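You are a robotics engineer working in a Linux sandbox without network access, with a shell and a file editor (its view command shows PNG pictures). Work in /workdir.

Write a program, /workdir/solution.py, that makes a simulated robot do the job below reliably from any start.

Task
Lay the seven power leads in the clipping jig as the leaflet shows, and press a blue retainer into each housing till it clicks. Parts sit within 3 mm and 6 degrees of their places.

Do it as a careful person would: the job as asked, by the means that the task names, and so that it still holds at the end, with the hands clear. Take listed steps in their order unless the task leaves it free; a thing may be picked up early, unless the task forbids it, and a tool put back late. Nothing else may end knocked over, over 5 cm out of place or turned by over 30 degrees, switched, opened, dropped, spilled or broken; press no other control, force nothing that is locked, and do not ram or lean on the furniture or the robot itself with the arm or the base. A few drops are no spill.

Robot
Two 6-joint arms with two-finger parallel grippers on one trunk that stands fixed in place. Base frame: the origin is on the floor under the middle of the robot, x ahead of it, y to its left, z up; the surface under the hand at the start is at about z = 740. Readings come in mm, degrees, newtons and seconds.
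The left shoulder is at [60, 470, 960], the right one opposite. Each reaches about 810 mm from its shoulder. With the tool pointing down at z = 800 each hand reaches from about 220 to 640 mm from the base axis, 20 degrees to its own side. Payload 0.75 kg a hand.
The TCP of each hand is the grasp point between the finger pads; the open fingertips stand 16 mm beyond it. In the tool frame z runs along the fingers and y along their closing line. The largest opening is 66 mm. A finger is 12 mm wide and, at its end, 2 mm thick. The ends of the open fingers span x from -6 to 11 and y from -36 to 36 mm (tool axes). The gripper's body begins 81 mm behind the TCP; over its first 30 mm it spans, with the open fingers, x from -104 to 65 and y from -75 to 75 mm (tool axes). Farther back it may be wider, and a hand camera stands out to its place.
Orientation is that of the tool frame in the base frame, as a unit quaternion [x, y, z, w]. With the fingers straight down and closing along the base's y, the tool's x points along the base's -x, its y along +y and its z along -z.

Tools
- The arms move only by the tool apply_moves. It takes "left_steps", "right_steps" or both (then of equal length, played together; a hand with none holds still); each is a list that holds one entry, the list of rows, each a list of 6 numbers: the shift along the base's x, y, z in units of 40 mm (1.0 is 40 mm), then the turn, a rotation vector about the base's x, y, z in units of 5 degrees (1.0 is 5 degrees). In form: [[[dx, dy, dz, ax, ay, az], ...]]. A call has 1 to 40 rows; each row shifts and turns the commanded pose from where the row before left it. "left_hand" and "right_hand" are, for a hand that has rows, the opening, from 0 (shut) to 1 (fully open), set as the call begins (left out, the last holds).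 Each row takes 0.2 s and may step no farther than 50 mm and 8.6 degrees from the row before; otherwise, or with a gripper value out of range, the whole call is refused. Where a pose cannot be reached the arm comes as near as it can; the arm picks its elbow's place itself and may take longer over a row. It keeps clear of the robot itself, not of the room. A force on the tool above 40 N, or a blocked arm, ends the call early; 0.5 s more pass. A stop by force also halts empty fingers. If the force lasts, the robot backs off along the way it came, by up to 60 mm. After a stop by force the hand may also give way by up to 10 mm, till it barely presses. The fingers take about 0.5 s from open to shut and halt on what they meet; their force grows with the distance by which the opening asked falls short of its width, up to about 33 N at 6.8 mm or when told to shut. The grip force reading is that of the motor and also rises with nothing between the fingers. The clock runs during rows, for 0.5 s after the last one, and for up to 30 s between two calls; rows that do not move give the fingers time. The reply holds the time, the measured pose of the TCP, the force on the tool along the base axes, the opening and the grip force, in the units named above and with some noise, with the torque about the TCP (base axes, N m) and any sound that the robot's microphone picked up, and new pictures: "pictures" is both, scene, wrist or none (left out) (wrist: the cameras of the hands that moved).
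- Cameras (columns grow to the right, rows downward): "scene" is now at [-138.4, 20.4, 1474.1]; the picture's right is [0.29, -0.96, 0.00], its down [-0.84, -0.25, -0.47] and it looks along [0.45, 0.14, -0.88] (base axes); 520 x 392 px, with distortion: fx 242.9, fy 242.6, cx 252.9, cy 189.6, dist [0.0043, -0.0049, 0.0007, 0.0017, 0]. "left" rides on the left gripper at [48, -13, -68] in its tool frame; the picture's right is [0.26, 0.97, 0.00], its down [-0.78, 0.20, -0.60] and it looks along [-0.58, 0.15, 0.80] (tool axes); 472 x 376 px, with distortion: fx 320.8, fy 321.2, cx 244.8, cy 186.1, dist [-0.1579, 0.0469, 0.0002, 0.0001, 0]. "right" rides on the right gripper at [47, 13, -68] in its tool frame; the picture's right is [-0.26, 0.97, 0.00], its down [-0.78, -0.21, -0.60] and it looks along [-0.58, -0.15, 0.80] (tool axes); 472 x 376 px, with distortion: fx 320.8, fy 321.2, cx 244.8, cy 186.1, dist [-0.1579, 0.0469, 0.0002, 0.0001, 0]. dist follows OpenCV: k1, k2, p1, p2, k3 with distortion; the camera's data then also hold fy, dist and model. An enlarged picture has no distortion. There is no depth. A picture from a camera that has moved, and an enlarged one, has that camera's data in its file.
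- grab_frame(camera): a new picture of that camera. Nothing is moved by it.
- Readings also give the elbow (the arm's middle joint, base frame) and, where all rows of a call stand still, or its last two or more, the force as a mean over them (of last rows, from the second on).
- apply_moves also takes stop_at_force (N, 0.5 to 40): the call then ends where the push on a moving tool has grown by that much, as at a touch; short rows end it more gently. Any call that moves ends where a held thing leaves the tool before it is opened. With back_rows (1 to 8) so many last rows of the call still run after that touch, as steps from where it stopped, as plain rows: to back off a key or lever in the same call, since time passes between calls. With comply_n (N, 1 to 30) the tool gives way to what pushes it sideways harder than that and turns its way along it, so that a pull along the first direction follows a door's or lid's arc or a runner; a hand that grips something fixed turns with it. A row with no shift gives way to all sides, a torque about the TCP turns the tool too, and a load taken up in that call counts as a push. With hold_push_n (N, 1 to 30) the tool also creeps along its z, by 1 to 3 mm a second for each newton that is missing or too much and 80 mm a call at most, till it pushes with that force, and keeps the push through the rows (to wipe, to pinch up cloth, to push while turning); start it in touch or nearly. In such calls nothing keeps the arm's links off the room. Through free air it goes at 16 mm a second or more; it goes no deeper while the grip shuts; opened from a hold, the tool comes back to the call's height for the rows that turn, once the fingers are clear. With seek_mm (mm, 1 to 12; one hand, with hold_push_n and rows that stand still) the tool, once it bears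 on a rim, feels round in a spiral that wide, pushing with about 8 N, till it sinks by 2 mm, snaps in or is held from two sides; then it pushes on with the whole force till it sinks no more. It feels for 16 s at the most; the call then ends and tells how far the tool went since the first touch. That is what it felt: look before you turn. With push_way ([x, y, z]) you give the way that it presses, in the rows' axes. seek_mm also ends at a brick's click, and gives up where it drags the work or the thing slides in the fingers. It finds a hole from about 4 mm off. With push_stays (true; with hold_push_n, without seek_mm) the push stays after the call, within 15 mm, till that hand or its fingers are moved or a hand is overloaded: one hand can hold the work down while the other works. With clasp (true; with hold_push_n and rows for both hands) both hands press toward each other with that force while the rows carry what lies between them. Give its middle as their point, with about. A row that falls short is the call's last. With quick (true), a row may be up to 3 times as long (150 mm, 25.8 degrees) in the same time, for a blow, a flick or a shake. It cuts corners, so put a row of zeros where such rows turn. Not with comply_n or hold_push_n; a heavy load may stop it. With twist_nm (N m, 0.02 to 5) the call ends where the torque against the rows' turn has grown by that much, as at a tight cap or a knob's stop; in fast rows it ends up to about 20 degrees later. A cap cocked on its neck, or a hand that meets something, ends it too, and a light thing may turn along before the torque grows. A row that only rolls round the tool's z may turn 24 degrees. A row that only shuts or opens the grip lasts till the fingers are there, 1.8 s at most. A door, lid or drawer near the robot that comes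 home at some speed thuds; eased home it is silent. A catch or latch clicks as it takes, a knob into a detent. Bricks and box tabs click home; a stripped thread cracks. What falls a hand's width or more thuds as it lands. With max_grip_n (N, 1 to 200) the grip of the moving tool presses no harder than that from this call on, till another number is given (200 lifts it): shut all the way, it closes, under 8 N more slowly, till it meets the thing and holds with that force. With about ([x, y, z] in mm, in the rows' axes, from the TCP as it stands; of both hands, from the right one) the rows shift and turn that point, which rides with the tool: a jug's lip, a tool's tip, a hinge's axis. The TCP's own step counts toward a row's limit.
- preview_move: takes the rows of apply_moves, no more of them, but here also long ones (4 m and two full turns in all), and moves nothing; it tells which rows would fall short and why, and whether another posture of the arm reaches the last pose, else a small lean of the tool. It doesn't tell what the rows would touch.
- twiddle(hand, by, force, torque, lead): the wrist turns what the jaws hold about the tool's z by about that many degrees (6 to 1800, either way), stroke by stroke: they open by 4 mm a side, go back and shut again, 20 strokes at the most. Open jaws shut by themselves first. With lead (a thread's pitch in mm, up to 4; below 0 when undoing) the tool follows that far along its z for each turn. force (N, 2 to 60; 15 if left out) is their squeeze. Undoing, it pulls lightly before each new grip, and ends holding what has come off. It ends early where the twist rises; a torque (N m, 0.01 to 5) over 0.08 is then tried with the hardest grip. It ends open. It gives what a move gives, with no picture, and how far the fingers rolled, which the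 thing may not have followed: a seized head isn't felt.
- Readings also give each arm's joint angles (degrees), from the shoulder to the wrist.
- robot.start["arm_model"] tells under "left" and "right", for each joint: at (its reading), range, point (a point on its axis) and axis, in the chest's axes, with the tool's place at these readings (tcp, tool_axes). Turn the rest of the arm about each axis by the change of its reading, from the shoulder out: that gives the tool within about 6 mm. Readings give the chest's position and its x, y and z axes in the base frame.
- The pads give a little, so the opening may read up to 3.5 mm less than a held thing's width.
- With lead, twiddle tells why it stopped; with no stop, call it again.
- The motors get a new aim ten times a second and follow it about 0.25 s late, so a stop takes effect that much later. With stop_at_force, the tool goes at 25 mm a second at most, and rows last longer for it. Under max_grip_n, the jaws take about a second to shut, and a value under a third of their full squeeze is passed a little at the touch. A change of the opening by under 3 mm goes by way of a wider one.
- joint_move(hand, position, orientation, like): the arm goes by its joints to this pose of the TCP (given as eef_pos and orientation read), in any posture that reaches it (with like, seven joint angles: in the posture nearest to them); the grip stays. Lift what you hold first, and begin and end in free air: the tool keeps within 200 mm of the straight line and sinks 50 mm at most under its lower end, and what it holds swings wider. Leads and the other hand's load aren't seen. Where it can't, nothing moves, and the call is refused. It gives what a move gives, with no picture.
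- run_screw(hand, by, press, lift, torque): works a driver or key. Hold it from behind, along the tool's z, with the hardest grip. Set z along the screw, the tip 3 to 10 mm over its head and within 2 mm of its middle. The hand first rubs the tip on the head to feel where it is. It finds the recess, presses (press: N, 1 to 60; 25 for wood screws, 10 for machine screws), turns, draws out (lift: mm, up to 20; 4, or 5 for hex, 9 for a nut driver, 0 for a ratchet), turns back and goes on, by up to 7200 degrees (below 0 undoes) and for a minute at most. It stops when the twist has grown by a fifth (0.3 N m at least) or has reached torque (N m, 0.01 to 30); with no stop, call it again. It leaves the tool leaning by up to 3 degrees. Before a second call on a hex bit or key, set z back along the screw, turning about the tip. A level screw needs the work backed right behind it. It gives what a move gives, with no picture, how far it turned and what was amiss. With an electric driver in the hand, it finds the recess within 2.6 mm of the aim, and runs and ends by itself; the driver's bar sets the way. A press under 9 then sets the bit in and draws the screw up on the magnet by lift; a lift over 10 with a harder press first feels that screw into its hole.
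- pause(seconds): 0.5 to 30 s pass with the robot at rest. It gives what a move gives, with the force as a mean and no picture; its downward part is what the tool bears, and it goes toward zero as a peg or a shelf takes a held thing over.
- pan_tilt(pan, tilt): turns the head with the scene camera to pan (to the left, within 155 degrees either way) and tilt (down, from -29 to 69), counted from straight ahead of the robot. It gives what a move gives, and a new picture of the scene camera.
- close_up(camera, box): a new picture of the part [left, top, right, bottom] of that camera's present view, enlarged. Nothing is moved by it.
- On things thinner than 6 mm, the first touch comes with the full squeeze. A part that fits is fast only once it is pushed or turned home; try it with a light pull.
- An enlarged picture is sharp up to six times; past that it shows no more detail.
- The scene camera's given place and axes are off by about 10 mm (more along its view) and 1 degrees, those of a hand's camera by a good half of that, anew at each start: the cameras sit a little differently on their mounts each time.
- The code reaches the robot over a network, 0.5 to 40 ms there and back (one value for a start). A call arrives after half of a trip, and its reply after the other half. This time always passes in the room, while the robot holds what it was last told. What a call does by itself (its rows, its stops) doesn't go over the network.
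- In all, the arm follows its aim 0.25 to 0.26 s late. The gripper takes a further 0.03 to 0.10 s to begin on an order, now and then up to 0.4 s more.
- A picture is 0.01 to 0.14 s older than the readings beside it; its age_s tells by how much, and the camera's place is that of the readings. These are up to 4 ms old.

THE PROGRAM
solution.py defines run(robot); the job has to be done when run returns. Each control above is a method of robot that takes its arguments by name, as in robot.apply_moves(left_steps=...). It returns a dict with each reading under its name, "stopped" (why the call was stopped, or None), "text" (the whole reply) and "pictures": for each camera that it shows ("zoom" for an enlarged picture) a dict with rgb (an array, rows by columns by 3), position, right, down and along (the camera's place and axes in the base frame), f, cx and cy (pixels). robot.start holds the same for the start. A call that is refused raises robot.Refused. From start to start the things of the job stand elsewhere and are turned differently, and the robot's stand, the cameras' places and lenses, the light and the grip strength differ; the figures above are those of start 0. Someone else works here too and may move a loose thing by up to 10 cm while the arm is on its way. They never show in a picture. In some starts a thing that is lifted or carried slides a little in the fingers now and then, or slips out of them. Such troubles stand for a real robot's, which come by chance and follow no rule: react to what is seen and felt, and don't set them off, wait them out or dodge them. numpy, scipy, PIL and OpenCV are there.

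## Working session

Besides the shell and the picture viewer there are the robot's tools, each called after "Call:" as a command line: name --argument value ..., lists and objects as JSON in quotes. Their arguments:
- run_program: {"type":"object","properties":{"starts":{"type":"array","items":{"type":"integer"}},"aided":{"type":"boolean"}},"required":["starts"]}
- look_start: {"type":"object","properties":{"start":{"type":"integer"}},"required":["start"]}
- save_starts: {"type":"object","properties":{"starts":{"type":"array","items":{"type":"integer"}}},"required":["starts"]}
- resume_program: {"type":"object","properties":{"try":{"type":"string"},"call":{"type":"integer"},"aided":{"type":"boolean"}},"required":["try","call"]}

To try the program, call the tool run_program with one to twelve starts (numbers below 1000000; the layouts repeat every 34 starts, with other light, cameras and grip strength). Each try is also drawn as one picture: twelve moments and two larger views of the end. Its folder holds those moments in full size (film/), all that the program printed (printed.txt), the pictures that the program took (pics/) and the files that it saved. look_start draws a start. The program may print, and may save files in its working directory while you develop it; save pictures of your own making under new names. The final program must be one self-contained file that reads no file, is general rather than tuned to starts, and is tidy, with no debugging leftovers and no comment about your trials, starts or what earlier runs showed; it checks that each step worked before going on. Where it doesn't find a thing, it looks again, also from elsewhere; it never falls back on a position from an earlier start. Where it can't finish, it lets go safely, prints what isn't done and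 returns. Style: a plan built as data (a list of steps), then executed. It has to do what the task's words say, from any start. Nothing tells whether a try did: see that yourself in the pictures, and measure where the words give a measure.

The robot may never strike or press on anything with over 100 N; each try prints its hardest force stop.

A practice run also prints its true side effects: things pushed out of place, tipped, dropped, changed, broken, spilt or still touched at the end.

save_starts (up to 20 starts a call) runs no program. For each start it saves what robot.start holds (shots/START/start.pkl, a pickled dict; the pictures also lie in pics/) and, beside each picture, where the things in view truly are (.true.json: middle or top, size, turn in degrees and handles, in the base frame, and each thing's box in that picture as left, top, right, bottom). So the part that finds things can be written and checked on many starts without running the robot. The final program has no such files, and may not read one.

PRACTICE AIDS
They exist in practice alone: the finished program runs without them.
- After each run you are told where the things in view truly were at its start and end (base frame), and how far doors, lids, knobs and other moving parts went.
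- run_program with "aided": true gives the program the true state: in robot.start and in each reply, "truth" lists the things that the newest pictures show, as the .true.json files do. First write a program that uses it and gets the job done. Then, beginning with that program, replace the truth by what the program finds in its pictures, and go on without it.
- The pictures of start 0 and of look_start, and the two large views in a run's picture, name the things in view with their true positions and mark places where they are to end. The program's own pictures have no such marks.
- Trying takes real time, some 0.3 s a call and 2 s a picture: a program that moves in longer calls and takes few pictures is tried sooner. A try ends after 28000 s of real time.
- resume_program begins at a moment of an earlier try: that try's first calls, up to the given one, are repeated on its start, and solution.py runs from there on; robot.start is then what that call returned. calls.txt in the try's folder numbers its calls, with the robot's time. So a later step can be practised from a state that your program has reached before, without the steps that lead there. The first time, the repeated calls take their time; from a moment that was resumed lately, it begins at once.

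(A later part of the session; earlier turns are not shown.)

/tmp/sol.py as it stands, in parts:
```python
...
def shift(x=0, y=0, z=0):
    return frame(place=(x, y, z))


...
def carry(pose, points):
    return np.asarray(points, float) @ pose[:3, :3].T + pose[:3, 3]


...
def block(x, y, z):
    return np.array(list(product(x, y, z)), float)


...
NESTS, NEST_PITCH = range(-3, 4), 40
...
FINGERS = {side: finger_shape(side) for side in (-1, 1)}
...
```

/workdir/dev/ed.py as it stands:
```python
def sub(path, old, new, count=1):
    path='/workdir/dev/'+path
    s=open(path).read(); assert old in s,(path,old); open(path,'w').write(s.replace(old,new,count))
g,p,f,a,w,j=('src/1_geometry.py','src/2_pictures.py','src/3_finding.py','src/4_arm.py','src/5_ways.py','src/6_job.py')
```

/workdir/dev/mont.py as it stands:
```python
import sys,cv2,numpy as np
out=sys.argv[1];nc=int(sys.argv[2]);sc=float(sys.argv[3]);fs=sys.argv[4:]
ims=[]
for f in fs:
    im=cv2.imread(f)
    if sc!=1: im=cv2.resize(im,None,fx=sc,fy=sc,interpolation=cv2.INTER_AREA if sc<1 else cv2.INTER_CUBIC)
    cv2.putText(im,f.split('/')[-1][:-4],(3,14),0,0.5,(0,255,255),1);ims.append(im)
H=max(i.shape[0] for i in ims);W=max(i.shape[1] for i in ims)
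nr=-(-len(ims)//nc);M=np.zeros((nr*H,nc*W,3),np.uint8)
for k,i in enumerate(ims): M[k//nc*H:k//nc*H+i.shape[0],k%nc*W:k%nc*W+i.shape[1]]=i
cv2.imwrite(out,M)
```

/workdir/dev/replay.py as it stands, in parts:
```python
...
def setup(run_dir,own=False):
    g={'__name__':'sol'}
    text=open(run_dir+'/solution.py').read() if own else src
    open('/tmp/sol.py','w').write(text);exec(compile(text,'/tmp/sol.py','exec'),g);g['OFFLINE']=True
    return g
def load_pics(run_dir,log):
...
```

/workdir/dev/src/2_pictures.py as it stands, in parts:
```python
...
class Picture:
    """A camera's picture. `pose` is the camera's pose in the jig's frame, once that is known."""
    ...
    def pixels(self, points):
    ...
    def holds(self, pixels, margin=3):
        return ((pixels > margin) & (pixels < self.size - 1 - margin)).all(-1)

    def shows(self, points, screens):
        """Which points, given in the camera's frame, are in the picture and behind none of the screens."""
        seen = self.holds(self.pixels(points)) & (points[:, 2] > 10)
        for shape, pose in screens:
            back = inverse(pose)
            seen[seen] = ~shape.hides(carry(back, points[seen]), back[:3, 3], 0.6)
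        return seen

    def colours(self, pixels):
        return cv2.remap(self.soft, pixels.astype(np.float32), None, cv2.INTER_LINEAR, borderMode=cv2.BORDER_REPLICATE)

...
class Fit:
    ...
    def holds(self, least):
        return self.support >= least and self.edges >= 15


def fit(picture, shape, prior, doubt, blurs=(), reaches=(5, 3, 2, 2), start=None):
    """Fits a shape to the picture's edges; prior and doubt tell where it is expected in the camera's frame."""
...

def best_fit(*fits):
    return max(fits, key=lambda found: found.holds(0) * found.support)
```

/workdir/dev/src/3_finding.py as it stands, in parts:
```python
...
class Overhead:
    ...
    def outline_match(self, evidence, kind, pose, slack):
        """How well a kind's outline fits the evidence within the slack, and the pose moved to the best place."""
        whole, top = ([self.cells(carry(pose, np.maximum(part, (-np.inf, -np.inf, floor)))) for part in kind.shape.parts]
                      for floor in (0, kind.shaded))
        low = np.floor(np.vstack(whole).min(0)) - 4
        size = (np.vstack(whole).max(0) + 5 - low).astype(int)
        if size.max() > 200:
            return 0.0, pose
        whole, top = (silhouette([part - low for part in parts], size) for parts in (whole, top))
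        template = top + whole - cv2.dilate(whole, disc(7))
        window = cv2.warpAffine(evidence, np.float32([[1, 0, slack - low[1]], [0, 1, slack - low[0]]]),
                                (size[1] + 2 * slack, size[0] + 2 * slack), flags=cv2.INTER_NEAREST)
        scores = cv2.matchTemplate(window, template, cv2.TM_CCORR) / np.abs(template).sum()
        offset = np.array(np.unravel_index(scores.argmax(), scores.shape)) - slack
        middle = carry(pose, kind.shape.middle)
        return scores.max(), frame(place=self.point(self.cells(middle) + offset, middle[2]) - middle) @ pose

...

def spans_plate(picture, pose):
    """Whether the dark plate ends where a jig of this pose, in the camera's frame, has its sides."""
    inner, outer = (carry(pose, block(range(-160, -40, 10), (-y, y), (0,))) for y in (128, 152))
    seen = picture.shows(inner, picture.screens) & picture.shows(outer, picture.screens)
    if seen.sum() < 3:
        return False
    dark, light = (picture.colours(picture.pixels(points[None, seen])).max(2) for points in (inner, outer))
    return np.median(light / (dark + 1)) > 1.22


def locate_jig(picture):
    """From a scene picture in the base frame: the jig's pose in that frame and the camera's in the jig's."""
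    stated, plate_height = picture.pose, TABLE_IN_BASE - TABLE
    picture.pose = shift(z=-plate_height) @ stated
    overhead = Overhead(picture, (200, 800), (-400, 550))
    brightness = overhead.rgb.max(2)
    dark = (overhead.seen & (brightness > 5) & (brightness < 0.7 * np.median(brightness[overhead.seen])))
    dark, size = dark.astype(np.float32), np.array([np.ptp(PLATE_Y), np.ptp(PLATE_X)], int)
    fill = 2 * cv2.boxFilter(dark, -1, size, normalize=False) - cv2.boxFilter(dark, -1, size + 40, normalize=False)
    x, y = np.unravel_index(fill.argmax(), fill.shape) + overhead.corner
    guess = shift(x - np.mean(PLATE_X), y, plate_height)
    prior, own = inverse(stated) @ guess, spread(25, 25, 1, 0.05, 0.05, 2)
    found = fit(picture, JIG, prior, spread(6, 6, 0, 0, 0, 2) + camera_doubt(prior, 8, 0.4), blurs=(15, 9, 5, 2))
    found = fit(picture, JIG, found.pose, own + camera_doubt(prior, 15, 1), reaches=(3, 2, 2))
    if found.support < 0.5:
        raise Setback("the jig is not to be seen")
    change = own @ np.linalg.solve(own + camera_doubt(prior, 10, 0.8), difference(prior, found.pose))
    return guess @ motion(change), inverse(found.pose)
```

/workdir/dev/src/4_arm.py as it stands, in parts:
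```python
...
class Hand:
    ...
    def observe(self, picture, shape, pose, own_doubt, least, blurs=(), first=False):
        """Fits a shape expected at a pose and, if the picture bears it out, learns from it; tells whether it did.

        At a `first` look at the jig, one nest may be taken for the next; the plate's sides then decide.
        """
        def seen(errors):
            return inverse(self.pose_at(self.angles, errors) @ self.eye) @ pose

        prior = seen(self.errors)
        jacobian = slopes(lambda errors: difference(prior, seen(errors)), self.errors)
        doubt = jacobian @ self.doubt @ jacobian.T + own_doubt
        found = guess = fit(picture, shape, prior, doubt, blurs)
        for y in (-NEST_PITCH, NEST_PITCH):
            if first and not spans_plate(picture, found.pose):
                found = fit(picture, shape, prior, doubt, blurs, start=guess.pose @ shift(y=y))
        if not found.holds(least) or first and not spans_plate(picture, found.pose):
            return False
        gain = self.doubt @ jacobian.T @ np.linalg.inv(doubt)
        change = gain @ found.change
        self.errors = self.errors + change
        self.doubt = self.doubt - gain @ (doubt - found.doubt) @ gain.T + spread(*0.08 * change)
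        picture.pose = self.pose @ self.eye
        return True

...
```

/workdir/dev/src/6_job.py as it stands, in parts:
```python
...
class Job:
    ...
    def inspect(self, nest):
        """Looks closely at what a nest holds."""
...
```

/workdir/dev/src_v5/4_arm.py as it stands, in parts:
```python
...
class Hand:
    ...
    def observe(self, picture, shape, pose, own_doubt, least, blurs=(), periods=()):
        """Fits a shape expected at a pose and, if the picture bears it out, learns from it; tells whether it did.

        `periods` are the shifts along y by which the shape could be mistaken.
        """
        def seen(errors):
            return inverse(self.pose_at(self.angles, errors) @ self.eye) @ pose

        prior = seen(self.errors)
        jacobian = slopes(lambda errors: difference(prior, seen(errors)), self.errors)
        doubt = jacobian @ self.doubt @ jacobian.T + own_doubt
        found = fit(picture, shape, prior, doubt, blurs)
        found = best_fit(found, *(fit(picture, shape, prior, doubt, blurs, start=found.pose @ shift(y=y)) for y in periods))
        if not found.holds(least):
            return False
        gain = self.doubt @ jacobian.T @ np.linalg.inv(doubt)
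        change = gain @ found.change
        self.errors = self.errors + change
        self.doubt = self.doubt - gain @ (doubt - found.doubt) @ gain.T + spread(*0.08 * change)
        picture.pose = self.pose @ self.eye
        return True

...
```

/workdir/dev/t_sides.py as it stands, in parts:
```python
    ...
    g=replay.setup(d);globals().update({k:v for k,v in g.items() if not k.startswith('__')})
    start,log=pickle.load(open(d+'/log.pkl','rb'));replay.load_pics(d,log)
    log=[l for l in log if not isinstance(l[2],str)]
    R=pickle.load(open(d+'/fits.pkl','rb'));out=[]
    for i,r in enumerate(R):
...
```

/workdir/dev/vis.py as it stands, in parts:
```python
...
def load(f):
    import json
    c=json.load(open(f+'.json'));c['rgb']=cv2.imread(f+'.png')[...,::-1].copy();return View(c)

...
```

View /tmp/m.png

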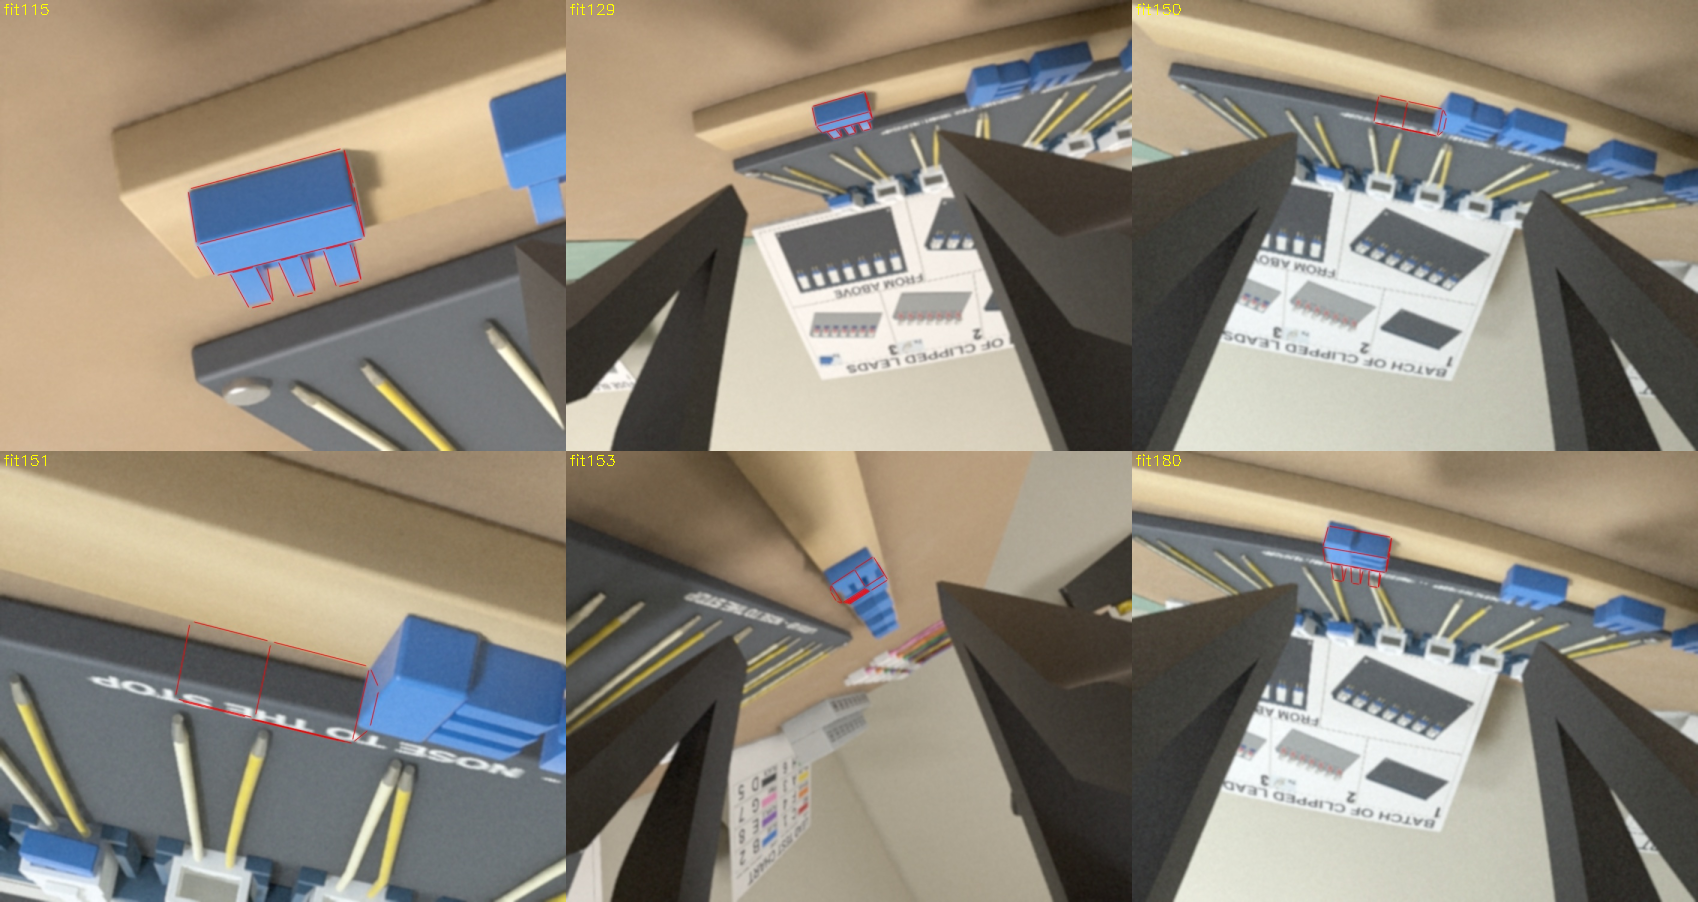

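```bash
cd /workdir/runs/025_start45; n=$(grep -n 'does not show the jig' printed.txt | head -1 | cut -d: -f1); sed -n "$((n-12)),$((n))p" printed.txt | cut -c1-170; echo ...; n=$(grep -n 'out of reach' printed.txt | head -1 | cut -d: -f1); sed -n "$((n-18)),$((n+62))p" printed.txt | grep -v 'fit#.*hou sup 0.[1-5]' | cut -c1-230
```

```text
...
 168.9 lay -1 call 157
 168.9 approach right lead [  19. -255.   -8.    0.    0.  -28.] cost 66.6 grasp [  0. -45.   0.] skew 16 end [ -57. -180.   -8.    0.    0.   -4.] RELAY stretch 573 574 call 157
 172.1   mv l tip [-48.6  -2.8  80.9] err [ 0.3 -0.5  0.9] b [ 0.3 -0.2 -0.2] F [ 2. -0. -5.] w 53.2
 177.2   mv r tip [  -5.  -251.8   37.3] err [-0.3  0.3  0.1] b [0. 0. 0.] F [ -8. -10.   3.] w 53.0
 177.2    sight lead 0.95(21,-260,-30)
 177.2    fit#69 call 162 hou sup 0.89/132 d [-3.1  -1.2   0.71  0.09 -0.03  1.36] chi 0.7
 177.2    fit#70 call 162 hou sup 0.89/132 d [ 0.27 -3.98  0.74  0.15 -0.01 -0.61] chi 1.3
 177.2    fit#71 call 163 hou sup 0.92/132 d [-0.36 -0.65  0.12 -0.21  0.12  0.07] chi 0.4
 177.2    fit#72 call 163 hou sup 0.92/132 d [-0.   -0.    0.   -0.06  0.06  0.02] chi 0.2
 177.2    measured [  17.13 -259.48   -7.17   -0.04    0.08  -28.55]
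 177.2    spotted [  17.13 -259.48   -7.17   -0.04    0.08  -28.55] True
 180.0   mv r tip [  15.  -260.5   18. ] err [1.1 0.1 1.2] b [-0.2  0.2  0. ] F [ -8. -10.   3.] w 32.0
 180.0    fit#73 call 165 hou sup 0.91/132 d [ 0.36  0.57  0.4  -0.4   0.14 -0.16] chi 0.7
 180.0    fit#74 call 165 hou sup 0.90/132 d [ 0.06  0.04 -0.04 -0.24  0.1  -0.04] chi 0.5
 180.0    measured [  17.8  -259.14   -6.8    -0.21    0.16  -28.75]
 182.3   mv r tip [  24.1 -263.5    7.3] err [-0.8 -0.9  0.2] b [0.5 0.2 0.7] F [ -8. -11.   4.] w 32.0
 185.7   mv r tip [  25.2 -263.8   40.2] err [ 0.1 -0.7 -1.8] b [ 0.  -0.3  0.7] F [ 9. 10. -5.] w 20.8 held [  18.2 -261.2   26.1   -0.5    0.2  -12.5]
 185.7    fit#75 call 169 hou sup 0.97/84 d [ 2.18 -0.06  0.36  0.    0.24  1.59] chi 1.4
 187.7   !! right hand out of reach, approached as far as the arm can row 6 (row 6: joint 2 at its end (1 is at the shoulder); short by 6.0 mm and 4.0 degrees)
lay: the right hand was stopped: right hand out of reach, approached as far as the arm can
 187.7 recover call 170
 188.4   !! right hand out of reach, approached as far as the arm can row 1 (row 1: joint 2 at its end (1 is at the shoulder); short by 19.0 mm and 0.0 degrees)
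 188.4 lay -1 call 171
 188.4 survey call 171
 190.0   mv r tip [  18.9 -267.2   57.4] err [ -3.7  -4.7 -22.6] b [0. 0. 0.] F [10. 11. -5.] w 20.8 held [  14.3 -265.1   43.7   -0.2    0.1  -23.5]
 192.6    sight lead 0.98(-37,79,0) 0.98(-36,120,0) 0.98(-36,-0,0) 0.98(-36,41,-2) 0.96(-99,-266,13) 0.96(-83,-313,6)
 192.6    sight retainer 0.87(-264,159,17) 0.87(-246,80,15) 0.87(-237,42,13) 0.87(-228,2,15) 0.87(-255,120,11) 0.86(-211,-74,6) 0.86(-220,-37,13)
 192.6 approach right lead [ -99. -266.   -8.    0.    0.   13.] cost 30.7 grasp [  0. -45.   0.] skew 0 end [ -57. -180.   -8.    0.    0.   -4.] RELAY stretch 445 574 call 180
 198.9   mv r tip [-121.8 -272.4   36.9] err [ 0.5 -1.2 -0.3] b [0. 0. 0.] F [-4. -6.  4.] w 52.8 held [-126.9 -273.7   23.2   -0.5    0.5   14.3]
 198.9    sight lead 0.86(-86,-315,4)
 198.9    fit#77 call 183 hou sup 0.60/70 d [25.64  1.43  7.15 -5.94  4.59  7.05] chi 4.6
 198.9    fit#86 call 183 hou sup 0.62/26 d [  0.83   5.37   2.2   -1.4  -13.95   7.21] chi 2.7
lay: the lead is not where it was seen
 198.9 recover call 184
 204.9   mv r tip [-149.1 -276.3   66.1] err [0.5 0.4 0.8] b [ 0.3 -0.6 -0.2] F [ 4.  7. -6.] w 35.8
 204.9 lay -1 call 186
 204.9 survey call 186
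 206.2   mv r tip [-149.4 -276.5   80.2] err [-0.3 -0.2  0.2] b [ 0.7 -0.3  0.3] F [ 0.  1. -6.] w 35.8
 208.4    sight lead 0.98(-37,79,0) 0.98(-36,-0,0) 0.98(-36,120,0) 0.98(-36,41,-2) 0.95(-83,-313,6) 0.88(-123,-281,11) 0.55(-98,-266,13)
 208.4    sight retainer 0.87(-264,159,17) 0.87(-246,80,15) 0.87(-237,42,13) 0.87(-228,2,15) 0.87(-255,120,11) 0.86(-211,-74,6) 0.86(-220,-37,13)
 208.4 approach right lead [-123. -281.   -8.    0.    0.   11.] cost 30.7 grasp [  0. -45.   0.] skew 0 end [ -57. -180.   -8.    0.    0.   -4.] RELAY stretch 422 574 call 195
 214.5   mv r tip [-146.4 -286.9   37.3] err [ 0.2 -1.1  0. ] b [0. 0. 0.] F [-3. -5.  3.] w 52.8
 214.5    sight lead 0.66(-88,-316,4)
 214.5    fit#90 call 198 hou sup 0.95/114 d [ -8.12   2.03  10.84   1.25 -12.45   1.44] chi 3.9
 214.5    fit#91 call 199 hou sup 0.96/114 d [-0.15 -0.23  0.27 -0.46 -0.03  0.09] chi 0.2
 214.5    fit#92 call 199 hou sup 0.70/119 d [-1.25 -0.03  0.57  0.23 -0.25 -0.61] chi 0.9
 214.5    measured [-131.57 -280.99    3.06    1.99  -12.38   12.44]
 214.5    spotted [-131.57 -280.99    3.06    1.99  -12.38   12.44] True
 217.3   mv r tip [-139.8 -282.8   26.2] err [-0.6  0.1  0.3] b [ 0.2 -0.6  0. ] F [0. 1. 3.] w 31.8
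 217.3    fit#93 call 201 hou sup 0.93/118 d [ 0.21 -0.24  0.68 -0.48  0.13 -0.03] chi 0.8
 217.3    fit#94 call 201 hou sup 0.64/89 d [-1.99 -0.02  0.09 -0.01 -0.04  0.11] chi 0.8
 217.3    measured [-131.46 -281.21    3.77    1.49  -12.3    12.35]
 218.9   mv r tip [-126.7 -280.1   19.4] err [0.  0.2 0.3] b [-0.2 -0.4  0.2] F [-4. -4.  4.] w 31.8
 222.1   mv r tip [-126.1 -279.8   42.4] err [ 0.7 -0.5 -0.6] b [-0.2 -0.3  0.4] F [ 3.  6. -8.] w 20.8 held [-130.9 -281.1   26.8    1.1  -12.    12.7]
 222.1    fit#95 call 205 hou sup 0.92/94 d [-0.03 -0.14  0.45 -0.57 -0.34  0.3 ] chi 0.6
 226.7   mv r tip [ -49.5 -179.2   42. ] err [-0.9  1.4  0.2] b [ 0.2 -0.5  0.1] F [ -7. -14.   2.] w 20.8 held [ -57.6 -178.6   28.2   -0.2   -0.1   -4.1]
 226.7 put_down right [ -57. -180.   -8.   -4.] call 206
 228.4   mv r tip [ -48.  -179.    18.4] err [0.6 1.6 0.7] b [-0.3  0.2  0.2] F [ -7. -12.   4.] w 20.8 held [ -56.1 -178.3    4.7    0.2   -0.2   -4.2]
 228.4    fit#96 call 208 hou sup 0.93/92 d [ 0.07 -0.12  0.21 -0.68  0.45  0.13] chi 0.6
 230.1   mv r tip [ -48.8 -181.5    7.1] err [-0.  -0.8  2. ] b [0.  1.1 0.6] F [-1. -0.  5.] w 20.8 held [ -56.8 -180.8   -6.5    0.1    0.1   -4.2]
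 234.1   mv r tip [ -76.6 -182.6   33.8] err [ 1.3 -1.5  0.1] b [0.  1.1 0.6] F [ 7. 12. -5.] w 35.8
 234.1 approach left lead [ -57. -180.   -8.    0.    0.   -4.] cost 0.0 grasp [  0. -25.   0.] skew 0 end [-36. -40.   0.   0.   0.   0.]  stretch 570 488 call 212
 235.6   mv r tip [ -76.3 -182.2   80.4] err [0.3 0.5 0.4] b [0.8 0.3 0.7] F [ 2.  1. -6.] w 35.8
 241.4   mv l tip [ -67.4 -180.2   45. ] err [ 1.4 -1.1  0.2] b [0. 0. 0.] F [ 1. -1.  2.] w 53.2
 241.4    sight lead 0.68(-52,-180,-4)
 241.4    fit#97 call 217 hou sup 0.90/125 d [-3.57 -0.52  1.55 -0.27 -5.14 -0.24] chi 1.1
 241.4    fit#98 call 217 hou sup 0.90/125 d [ 1.25 -0.02  1.57 -0.26 -5.12  0.15] chi 1.0
 241.4    fit#99 call 218 hou sup 0.93/128 d [-0.82  0.87 -0.4   0.29  0.36  0.07] chi 0.9
 241.4    fit#100 call 218 hou sup 0.74/124 d [-1.02 -0.03  1.42  0.03 -0.27  0.08] chi 0.8sed: invalid option -- '3'
Usage: sed [OPTION]... {script-only-if-no-other-script} [input-file]...

  -n, --quiet, --silent
                 suppress automatic printing of pattern space
      --debug
                 annotate program execution
  -e script, --expression=script
                 add the script to the commands to be executed
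  -f script-file, --file=script-file
                 add the contents of script-file to the commands to be executed
  --follow-symlinks
                 follow symlinks when processing in place
  -i[SUFFIX], --in-place[=SUFFIX]
                 edit files in place (makes backup if SUFFIX supplied)
  -l N, --line-length=N
                 specify the desired line-wrap length for the 'l' command
  --posix
                 disable all GNU extensions.
  -E, -r, --regexp-extended
                 use extended regular expressions in the script
                 (for portability use POSIX -E).
  -s, --separate
                 consider files as separate rather than as a single,
                 continuous long stream.
      --sandbox
                 operate in sandbox mode (disable e/r/w commands).
  -u, --unbuffered
                 load minimal amounts of data from the input files and flush
                 the output buffers more often
  -z, --null-data
                 separate lines by NUL characters
      --help     display this help and exit
      --version  output version information and exit

If no -e, --expression, -f, or --file option is given, then the first
non-option argument is taken as the sed script to interpret.  All
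remaining arguments are names of input files; if no input files are
specified, then the standard input is read.

GNU sed home page: <https://www.gnu.org/software/sed/>.
General help using GNU software: <https://www.gnu.org/gethelp/>.
```

```bash
cd /workdir/runs/025_start45; head -24 printed.txt | cut -c1-170; python3 ../../dev/mont.py /tmp/m.png 3 0.6 $(ls fit00[4-9].jpg)
```

```text
   0.0 survey call 0
   4.6    fit#1 call 10 jig sup 0.81/1122 d [-2.58  0.56 -6.6   0.23 -0.44 -0.51] chi 2.2
   4.6    fit#2 call 10 jig sup 0.83/1120 d [ 1.23  0.43 -1.2   0.31 -0.39  0.25] chi 0.7
   4.6    sight lead 0.97(-132,250,-30) 0.97(-58,-180,-4) 0.97(-6,168,-9) 0.96(-99,-266,13) 0.96(-83,-313,6) 0.96(55,228,11) 0.96(19,-255,-28)
   4.6    sight retainer 0.87(-264,159,17) 0.87(-246,80,15) 0.87(-255,120,11) 0.87(-228,2,15) 0.87(-237,42,13) 0.86(-220,-37,13) 0.86(-211,-74,6)
   4.6 calibrate right call 10
   8.7    fit#3 call 12 fingers sup 1.00/39 d [ 2.36  6.69 -2.81 -0.18 -0.11  0.08] chi 1.4
  11.8    fit#4 call 15 jig sup 0.62/840 d [ 7.11  1.37  2.42  2.26  0.05 -0.72] chi 1.2
calibrate: the right hand's camera does not show the jig
  11.8 recover call 15
  11.8 calibrate right call 15
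  17.4    fit#5 call 19 fingers sup 1.00/39 d [ 0.02 -0.01 -0.09 -0.13 -0.09 -0.01] chi 0.4
  19.5    fit#6 call 22 jig sup 0.74/968 d [ 2.09 -2.9   8.67  2.2  -0.97  2.66] chi 2.4
  19.5    fit#7 call 22 jig sup 0.59/1020 d [  6.96 -40.57   1.2    3.86  -0.24   2.02] chi 5.4
  19.5    fit#8 call 22 jig sup 0.85/838 d [-0.08 37.13 10.35  2.48 -1.12  3.13] chi 1.6
  22.8    fit#9 call 25 jig sup 0.87/579 d [ 4.43 -0.69  2.15  0.06 -0.05 -0.29] chi 3.5
  25.1    fit#10 call 28 jig sup 0.87/549 d [ 0.73 -0.65  1.65 -0.28 -0.34  0.15] chi 1.4
  26.9    fit#11 call 31 jig sup 0.91/588 d [ 1.   -0.21 -0.13  0.06 -0.03 -0.03] chi 1.8
  26.9 calibrate left call 31
  28.5   mv r tip [-146.5  -91.6   85.4] err [0.6 2.1 5.4] b [0. 0. 0.] F [ 4. 10. -4.] w 66.0
  31.7    fit#12 call 35 fingers sup 1.00/40 d [10.45 -3.25  2.18 -0.01  0.04  0.35] chi 2.1
  34.1    fit#13 call 38 jig sup 0.78/617 d [  8.68 -11.27   2.48  -1.71   0.58  -3.62] chi 2.2
  36.8    fit#14 call 41 jig sup 0.77/371 d [-4.25  0.11  0.07 -0.01 -0.15 -0.19] chi 1.2
  40.0    fit#15 call 44 jig sup 0.85/594 d [ 0.9   1.39  1.34  0.2  -0.06  0.43] chi 0.9
```

View /tmp/m.png

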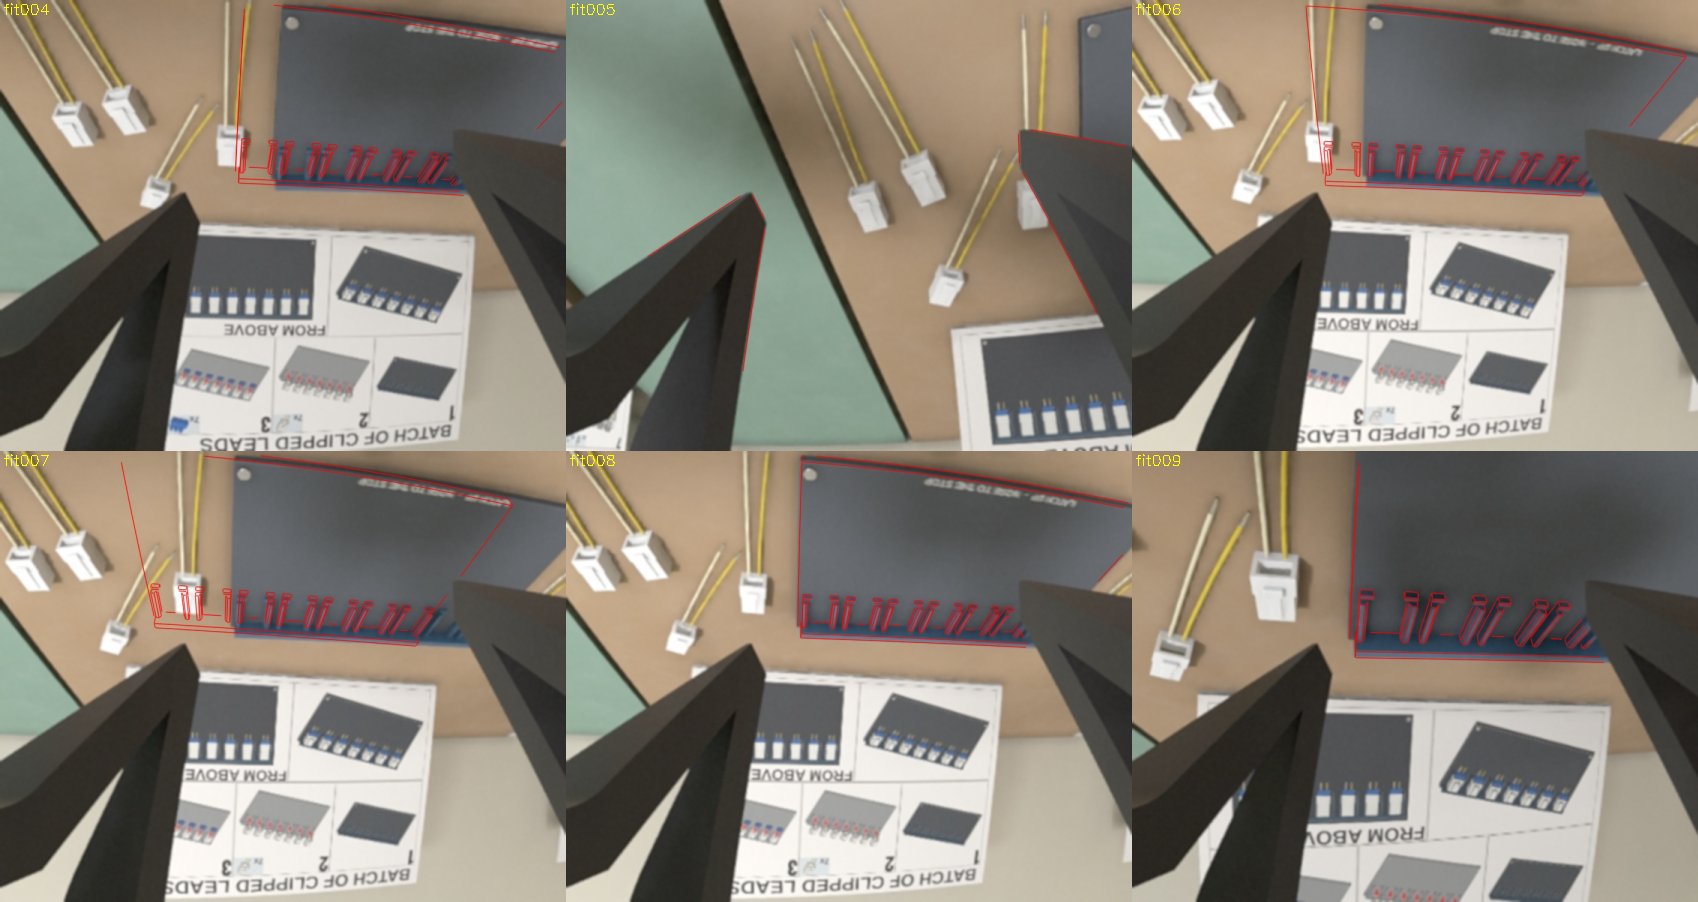

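```bash
cd /workdir/dev; cat t_sides.py; cat > /tmp/e.py <<'E'
from ed import *
s=open('src/3_finding.py').read()
old=s[s.index('def spans_plate'):s.index('def locate_jig')]
sub(f,old,'''def spans_plate(picture, pose):
    """Whether the dark plate ends where a jig of this pose, in the camera's frame, has its sides."""
    across = np.array([116, 120, 124, 128, 132, 150, 154, 158, 162, 166])
    points = carry(pose, block(range(-160, -40, 10), np.r_[across, -across], (0,)))
    seen = picture.shows(points, picture.screens).reshape(-1, len(across)).all(1)
    if seen.sum() < 3:
        return False
    brightness = picture.colours(picture.pixels(points.reshape(-1, len(across), 3)[seen])).max(2)
    return np.median(np.median(brightness[:, 5:], 1) / (np.median(brightness[:, :5], 1) + 1)) > 1.22


''')
sub(a,'''        found = guess = fit(picture, shape, prior, doubt, blurs)
        for y in (-NEST_PITCH, NEST_PITCH):
            if first and not spans_plate(picture, found.pose):
                found = fit(picture, shape, prior, doubt, blurs, start=guess.pose @ shift(y=y))
        if not found.holds(least) or first and not spans_plate(picture, found.pose):
            return False
''','''        found = fit(picture, shape, prior, doubt, blurs)
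        if first:
            fits = [found] + [fit(picture, shape, prior, doubt, blurs, start=found.pose @ shift(y=y))
                              for y in (-NEST_PITCH, NEST_PITCH)]
            found = best_fit(candidate for candidate in fits if spans_plate(picture, candidate.pose))
        if not found.holds(least):
            return False
''')
sub(p,'''def best_fit(*fits):
    return max(fits, key=lambda found: found.holds(0) * found.support)
''','''def best_fit(fits):
    """The most telling of some fits: a few edges are more easily borne out by chance than many."""
    return max((found for found in fits if found.holds(0)), default=Fit(np.eye(4), np.zeros(6), np.eye(6), 0.0, 0),
               key=lambda found: found.support - found.edges ** -0.5)
''')
E
PYTHONPATH=. python3 /tmp/e.py
cat > t_first.py <<'E'
"""first looks at the jig in recorded runs: the plate's ratio for the three candidates"""
import sys,glob,pickle,numpy as np,replay,inspect
for d in sys.argv[1:]:
    g=replay.setup(d);globals().update({k:v for k,v in g.items() if not k.startswith('__')})
    exec(inspect.getsource(spans_plate).replace('> 1.22','').replace('return False','return 0'))
    start,log=pickle.load(open(d+'/log.pkl','rb'));replay.load_pics(d,log)
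    log=[l for l in log if not isinstance(l[2],str)]
    R=pickle.load(open(d+'/fits.pkl','rb'));out=[]
    for i,r in enumerate(R[1:],1):
        if R[i-1][2]!='fingers': continue
        p=Picture(next(iter(log[r[1]-1][2]['pictures'].values())))
        p.screens=[(FINGERS[s],P) for s,P in r[7]]
        out.append(' '.join('%.2f'%spans_plate(p,r[4]@shift(y=y)) for y in(-40,0,40)))
    print(d[-11:],' | '.join(out))
E
python3 t_first.py ../runs/02[2345]_*
```

```text
import sys,glob,pickle,numpy as np,replay
def plate_contrast(picture,pose):
    inner,outer=(carry(pose,block(range(-160,-40,10),(-y,y),(0,))) for y in (128,152))
    seen=picture.shows(inner,picture.screens)&picture.shows(outer,picture.screens)
    if seen.sum()<3: return 0,seen.sum()
    dark,light=(cv2.remap(picture.soft,picture.pixels(p[None,seen]).astype(np.float32),None,cv2.INTER_LINEAR).max(2) for p in (inner,outer))
    return np.median(light/(dark+1))-1,seen.sum()
for d in sys.argv[1:]:
    g=replay.setup(d);globals().update({k:v for k,v in g.items() if not k.startswith('__')})
    start,log=pickle.load(open(d+'/log.pkl','rb'));replay.load_pics(d,log)
    log=[l for l in log if not isinstance(l[2],str)]
    R=pickle.load(open(d+'/fits.pkl','rb'));out=[]
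    for i,r in enumerate(R):
        if r[2]=='fingers':
            c=[x for x in R[i+1:i+4] if x[1]==R[i+1][1]]
            r=c[0]
            p=Picture(next(iter(log[r[1]-1][2]['pictures'].values())));p.pose=r[3]
            p.screens=[(FINGERS[s],P) for s,P in r[7]]
            out.append(' '.join('%.2f:%5.2f/%d'%(x[9],*plate_contrast(p,x[4])) for x in c))
    print(d[-11:],' | '.join(out))
022_start11 1.06 1.09 2.18 | 0.96 2.10 1.00
022_start12 1.06 2.27 1.01 | 0.96 2.02 0.99
022_start14 1.04 2.02 1.04 | 0.96 1.97 0.99
022_start15 1.03 2.02 1.03 | 0.95 1.96 0.99
022_start16 1.02 1.69 0.88 | 0.95 2.10 1.00
022_start17 1.06 2.04 0.99 | 0.96 2.01 0.99
022_start18 1.07 2.09 0.93 | 0.95 1.86 0.99
022_start19 1.11 1.79 0.91 | 0.96 0.94 2.00
/022_start4 1.03 1.10 1.94 | 0.95 2.11 0.98
/022_start9 1.13 2.05 1.02 | 0.96 2.12 1.01
023_start42 1.00 1.12 1.94 | 0.91 1.99 0.99
023_start44 1.03 2.28 1.04 | 0.95 2.06 1.01
/023_start8 1.12 1.90 1.04 | 0.93 2.16 1.00
024_start10 1.02 2.07 1.03 | 0.96 1.91 1.02
024_start34 1.08 2.08 1.03 | 0.96 1.91 1.00
024_start36 1.09 2.13 1.07 | 0.95 2.15 1.00
024_start38 1.02 1.10 1.91 | 0.95 2.05 0.99
025_start10 1.01 2.06 1.04 | 0.96 1.92 1.02
025_start38 1.03 1.08 1.90 | 0.95 2.05 0.98
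025_start42 1.00 1.11 1.93 | 0.91 2.00 0.99
025_start45 1.04 1.11 1.94 | 1.02 1.10 1.94 | 0.95 1.96 1.00
025_start76 1.02 1.13 1.94 | 0.92 1.85 1.00
/025_start8 1.12 1.89 1.04 | 0.93 2.17 1.00
```

```bash
cd /workdir/dev; sed -i 's/+ 1)) > 1.22/+ 1)) > 1.3/' src/3_finding.py; cat > t_blue.py <<'E'
import sys,glob,pickle,numpy as np,replay
for d in sys.argv[1:]:
    g=replay.setup(d);globals().update({k:v for k,v in g.items() if not k.startswith('__')})
    start,log=pickle.load(open(d+'/log.pkl','rb'));replay.load_pics(d,log)
    log=[l for l in log if not isinstance(l[2],str)]
    R=pickle.load(open(d+'/fits.pkl','rb'));out={'measure':[],'examine':[]}
    for r in R:
        if r[2]!='ret' or r[8] not in out or r[9]<0.7: continue
        p=Picture(next(iter(log[r[1]-1][2]['pictures'].values())))
        c=p.colours(p.pixels(carry(r[4],[[(-4,-5,4),(-4,5,4)] if r[8]=='measure' else [(-6,0,8)]])))[0]
        out[r[8]].append(((c[:,2]/c[:,1]).min(),(c[:,2]/c[:,0]).min()))
    print(d[-11:],*[(k,len(v),np.sort(v,0)[:2].T.round(2).tolist()) for k,v in out.items() if v])
E
python3 t_blue.py ../runs/02[235]_*
```

```text
022_start11 ('measure', 20, [[1.5499999523162842, 1.5499999523162842], [2.4100000858306885, 2.430000066757202]]) ('examine', 8, [[1.5499999523162842, 1.5700000524520874], [2.4800000190734863, 2.559999942779541]])
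022_start12 ('measure', 28, [[1.5, 1.5], [2.200000047683716, 2.2100000381469727]]) ('examine', 17, [[0.8999999761581421, 0.8999999761581421], [0.8600000143051147, 0.8600000143051147]])
022_start14 ('measure', 28, [[1.440000057220459, 1.440000057220459], [2.0899999141693115, 2.0999999046325684]]) ('examine', 21, [[0.8799999952316284, 0.8799999952316284], [0.8500000238418579, 0.8500000238418579]])
022_start15 ('measure', 28, [[1.3799999952316284, 1.3899999856948853], [2.140000104904175, 2.1700000762939453]]) ('examine', 18, [[0.9300000071525574, 0.9300000071525574], [0.8999999761581421, 0.9399999976158142]])
022_start16 ('measure', 28, [[1.399999976158142, 1.409999966621399], [2.119999885559082, 2.1600000858306885]]) ('examine', 17, [[0.8899999856948853, 0.949999988079071], [0.8600000143051147, 1.0]])
022_start17 ('measure', 28, [[1.4199999570846558, 1.4199999570846558], [2.0799999237060547, 2.0899999141693115]]) ('examine', 17, [[0.8999999761581421, 0.9100000262260437], [0.9100000262260437, 0.9100000262260437]])
022_start18 ('measure', 32, [[1.4900000095367432, 1.5], [2.359999895095825, 2.359999895095825]]) ('examine', 14, [[1.5499999523162842, 1.5800000429153442], [2.6600000858306885, 2.7799999713897705]])
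022_start19 ('measure', 28, [[1.350000023841858, 1.350000023841858], [1.9500000476837158, 1.9500000476837158]]) ('examine', 16, [[0.8199999928474426, 0.8600000143051147], [0.7900000214576721, 0.8399999737739563]])
/022_start4 ('measure', 28, [[1.4600000381469727, 1.4600000381469727], [2.299999952316284, 2.319999933242798]]) ('examine', 15, [[0.9200000166893005, 1.5700000524520874], [0.8500000238418579, 2.5]])
/022_start9 ('measure', 28, [[1.3700000047683716, 1.3700000047683716], [1.850000023841858, 1.850000023841858]]) ('examine', 15, [[0.8799999952316284, 1.5099999904632568], [0.8399999737739563, 2.4100000858306885]])
023_start42 ('measure', 20, [[1.7000000476837158, 1.7000000476837158], [2.950000047683716, 2.950000047683716]]) ('examine', 5, [[1.559999942779541, 1.590000033378601], [2.4700000286102295, 2.690000057220459]])
023_start44 ('measure', 16, [[1.3799999952316284, 1.3799999952316284], [1.7999999523162842, 1.7999999523162842]]) ('examine', 3, [[1.4700000286102295, 1.5499999523162842], [2.1500000953674316, 2.3299999237060547]])
/023_start8 ('measure', 22, [[1.4800000190734863, 1.4800000190734863], [2.0999999046325684, 2.109999895095825]]) ('examine', 6, [[1.4900000095367432, 1.5499999523162842], [2.190000057220459, 2.4700000286102295]])
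025_start10 ('measure', 28, [[1.3799999952316284, 1.3899999856948853], [1.659999966621399, 1.6699999570846558]]) ('examine', 13, [[1.5299999713897705, 1.6799999475479126], [2.259999990463257, 2.940000057220459]])
025_start38 ('measure', 28, [[1.3899999856948853, 1.3899999856948853], [2.069999933242798, 2.069999933242798]]) ('examine', 16, [[0.9100000262260437, 0.9200000166893005], [0.8700000047683716, 0.8799999952316284]])
025_start42 ('measure', 28, [[1.3700000047683716, 1.3700000047683716], [1.7200000286102295, 1.7300000190734863]]) ('examine', 16, [[0.9300000071525574, 1.5399999618530273], [0.9100000262260437, 2.5299999713897705]])
025_start45 ('measure', 28, [[1.649999976158142, 1.649999976158142], [2.9100000858306885, 2.930000066757202]]) ('examine', 17, [[0.9300000071525574, 0.9300000071525574], [0.9100000262260437, 0.9200000166893005]])
025_start76 ('measure', 37, [[1.0299999713897705, 1.5], [1.059999942779541, 2.109999895095825]]) ('examine', 16, [[0.9599999785423279, 0.9700000286102295], [0.949999988079071, 1.0]])
/025_start8 ('measure', 28, [[1.2699999809265137, 1.2699999809265137], [1.5800000429153442, 1.590000033378601]]) ('examine', 14, [[1.4900000095367432, 1.5099999904632568], [2.2100000381469727, 2.2100000381469727]])
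```

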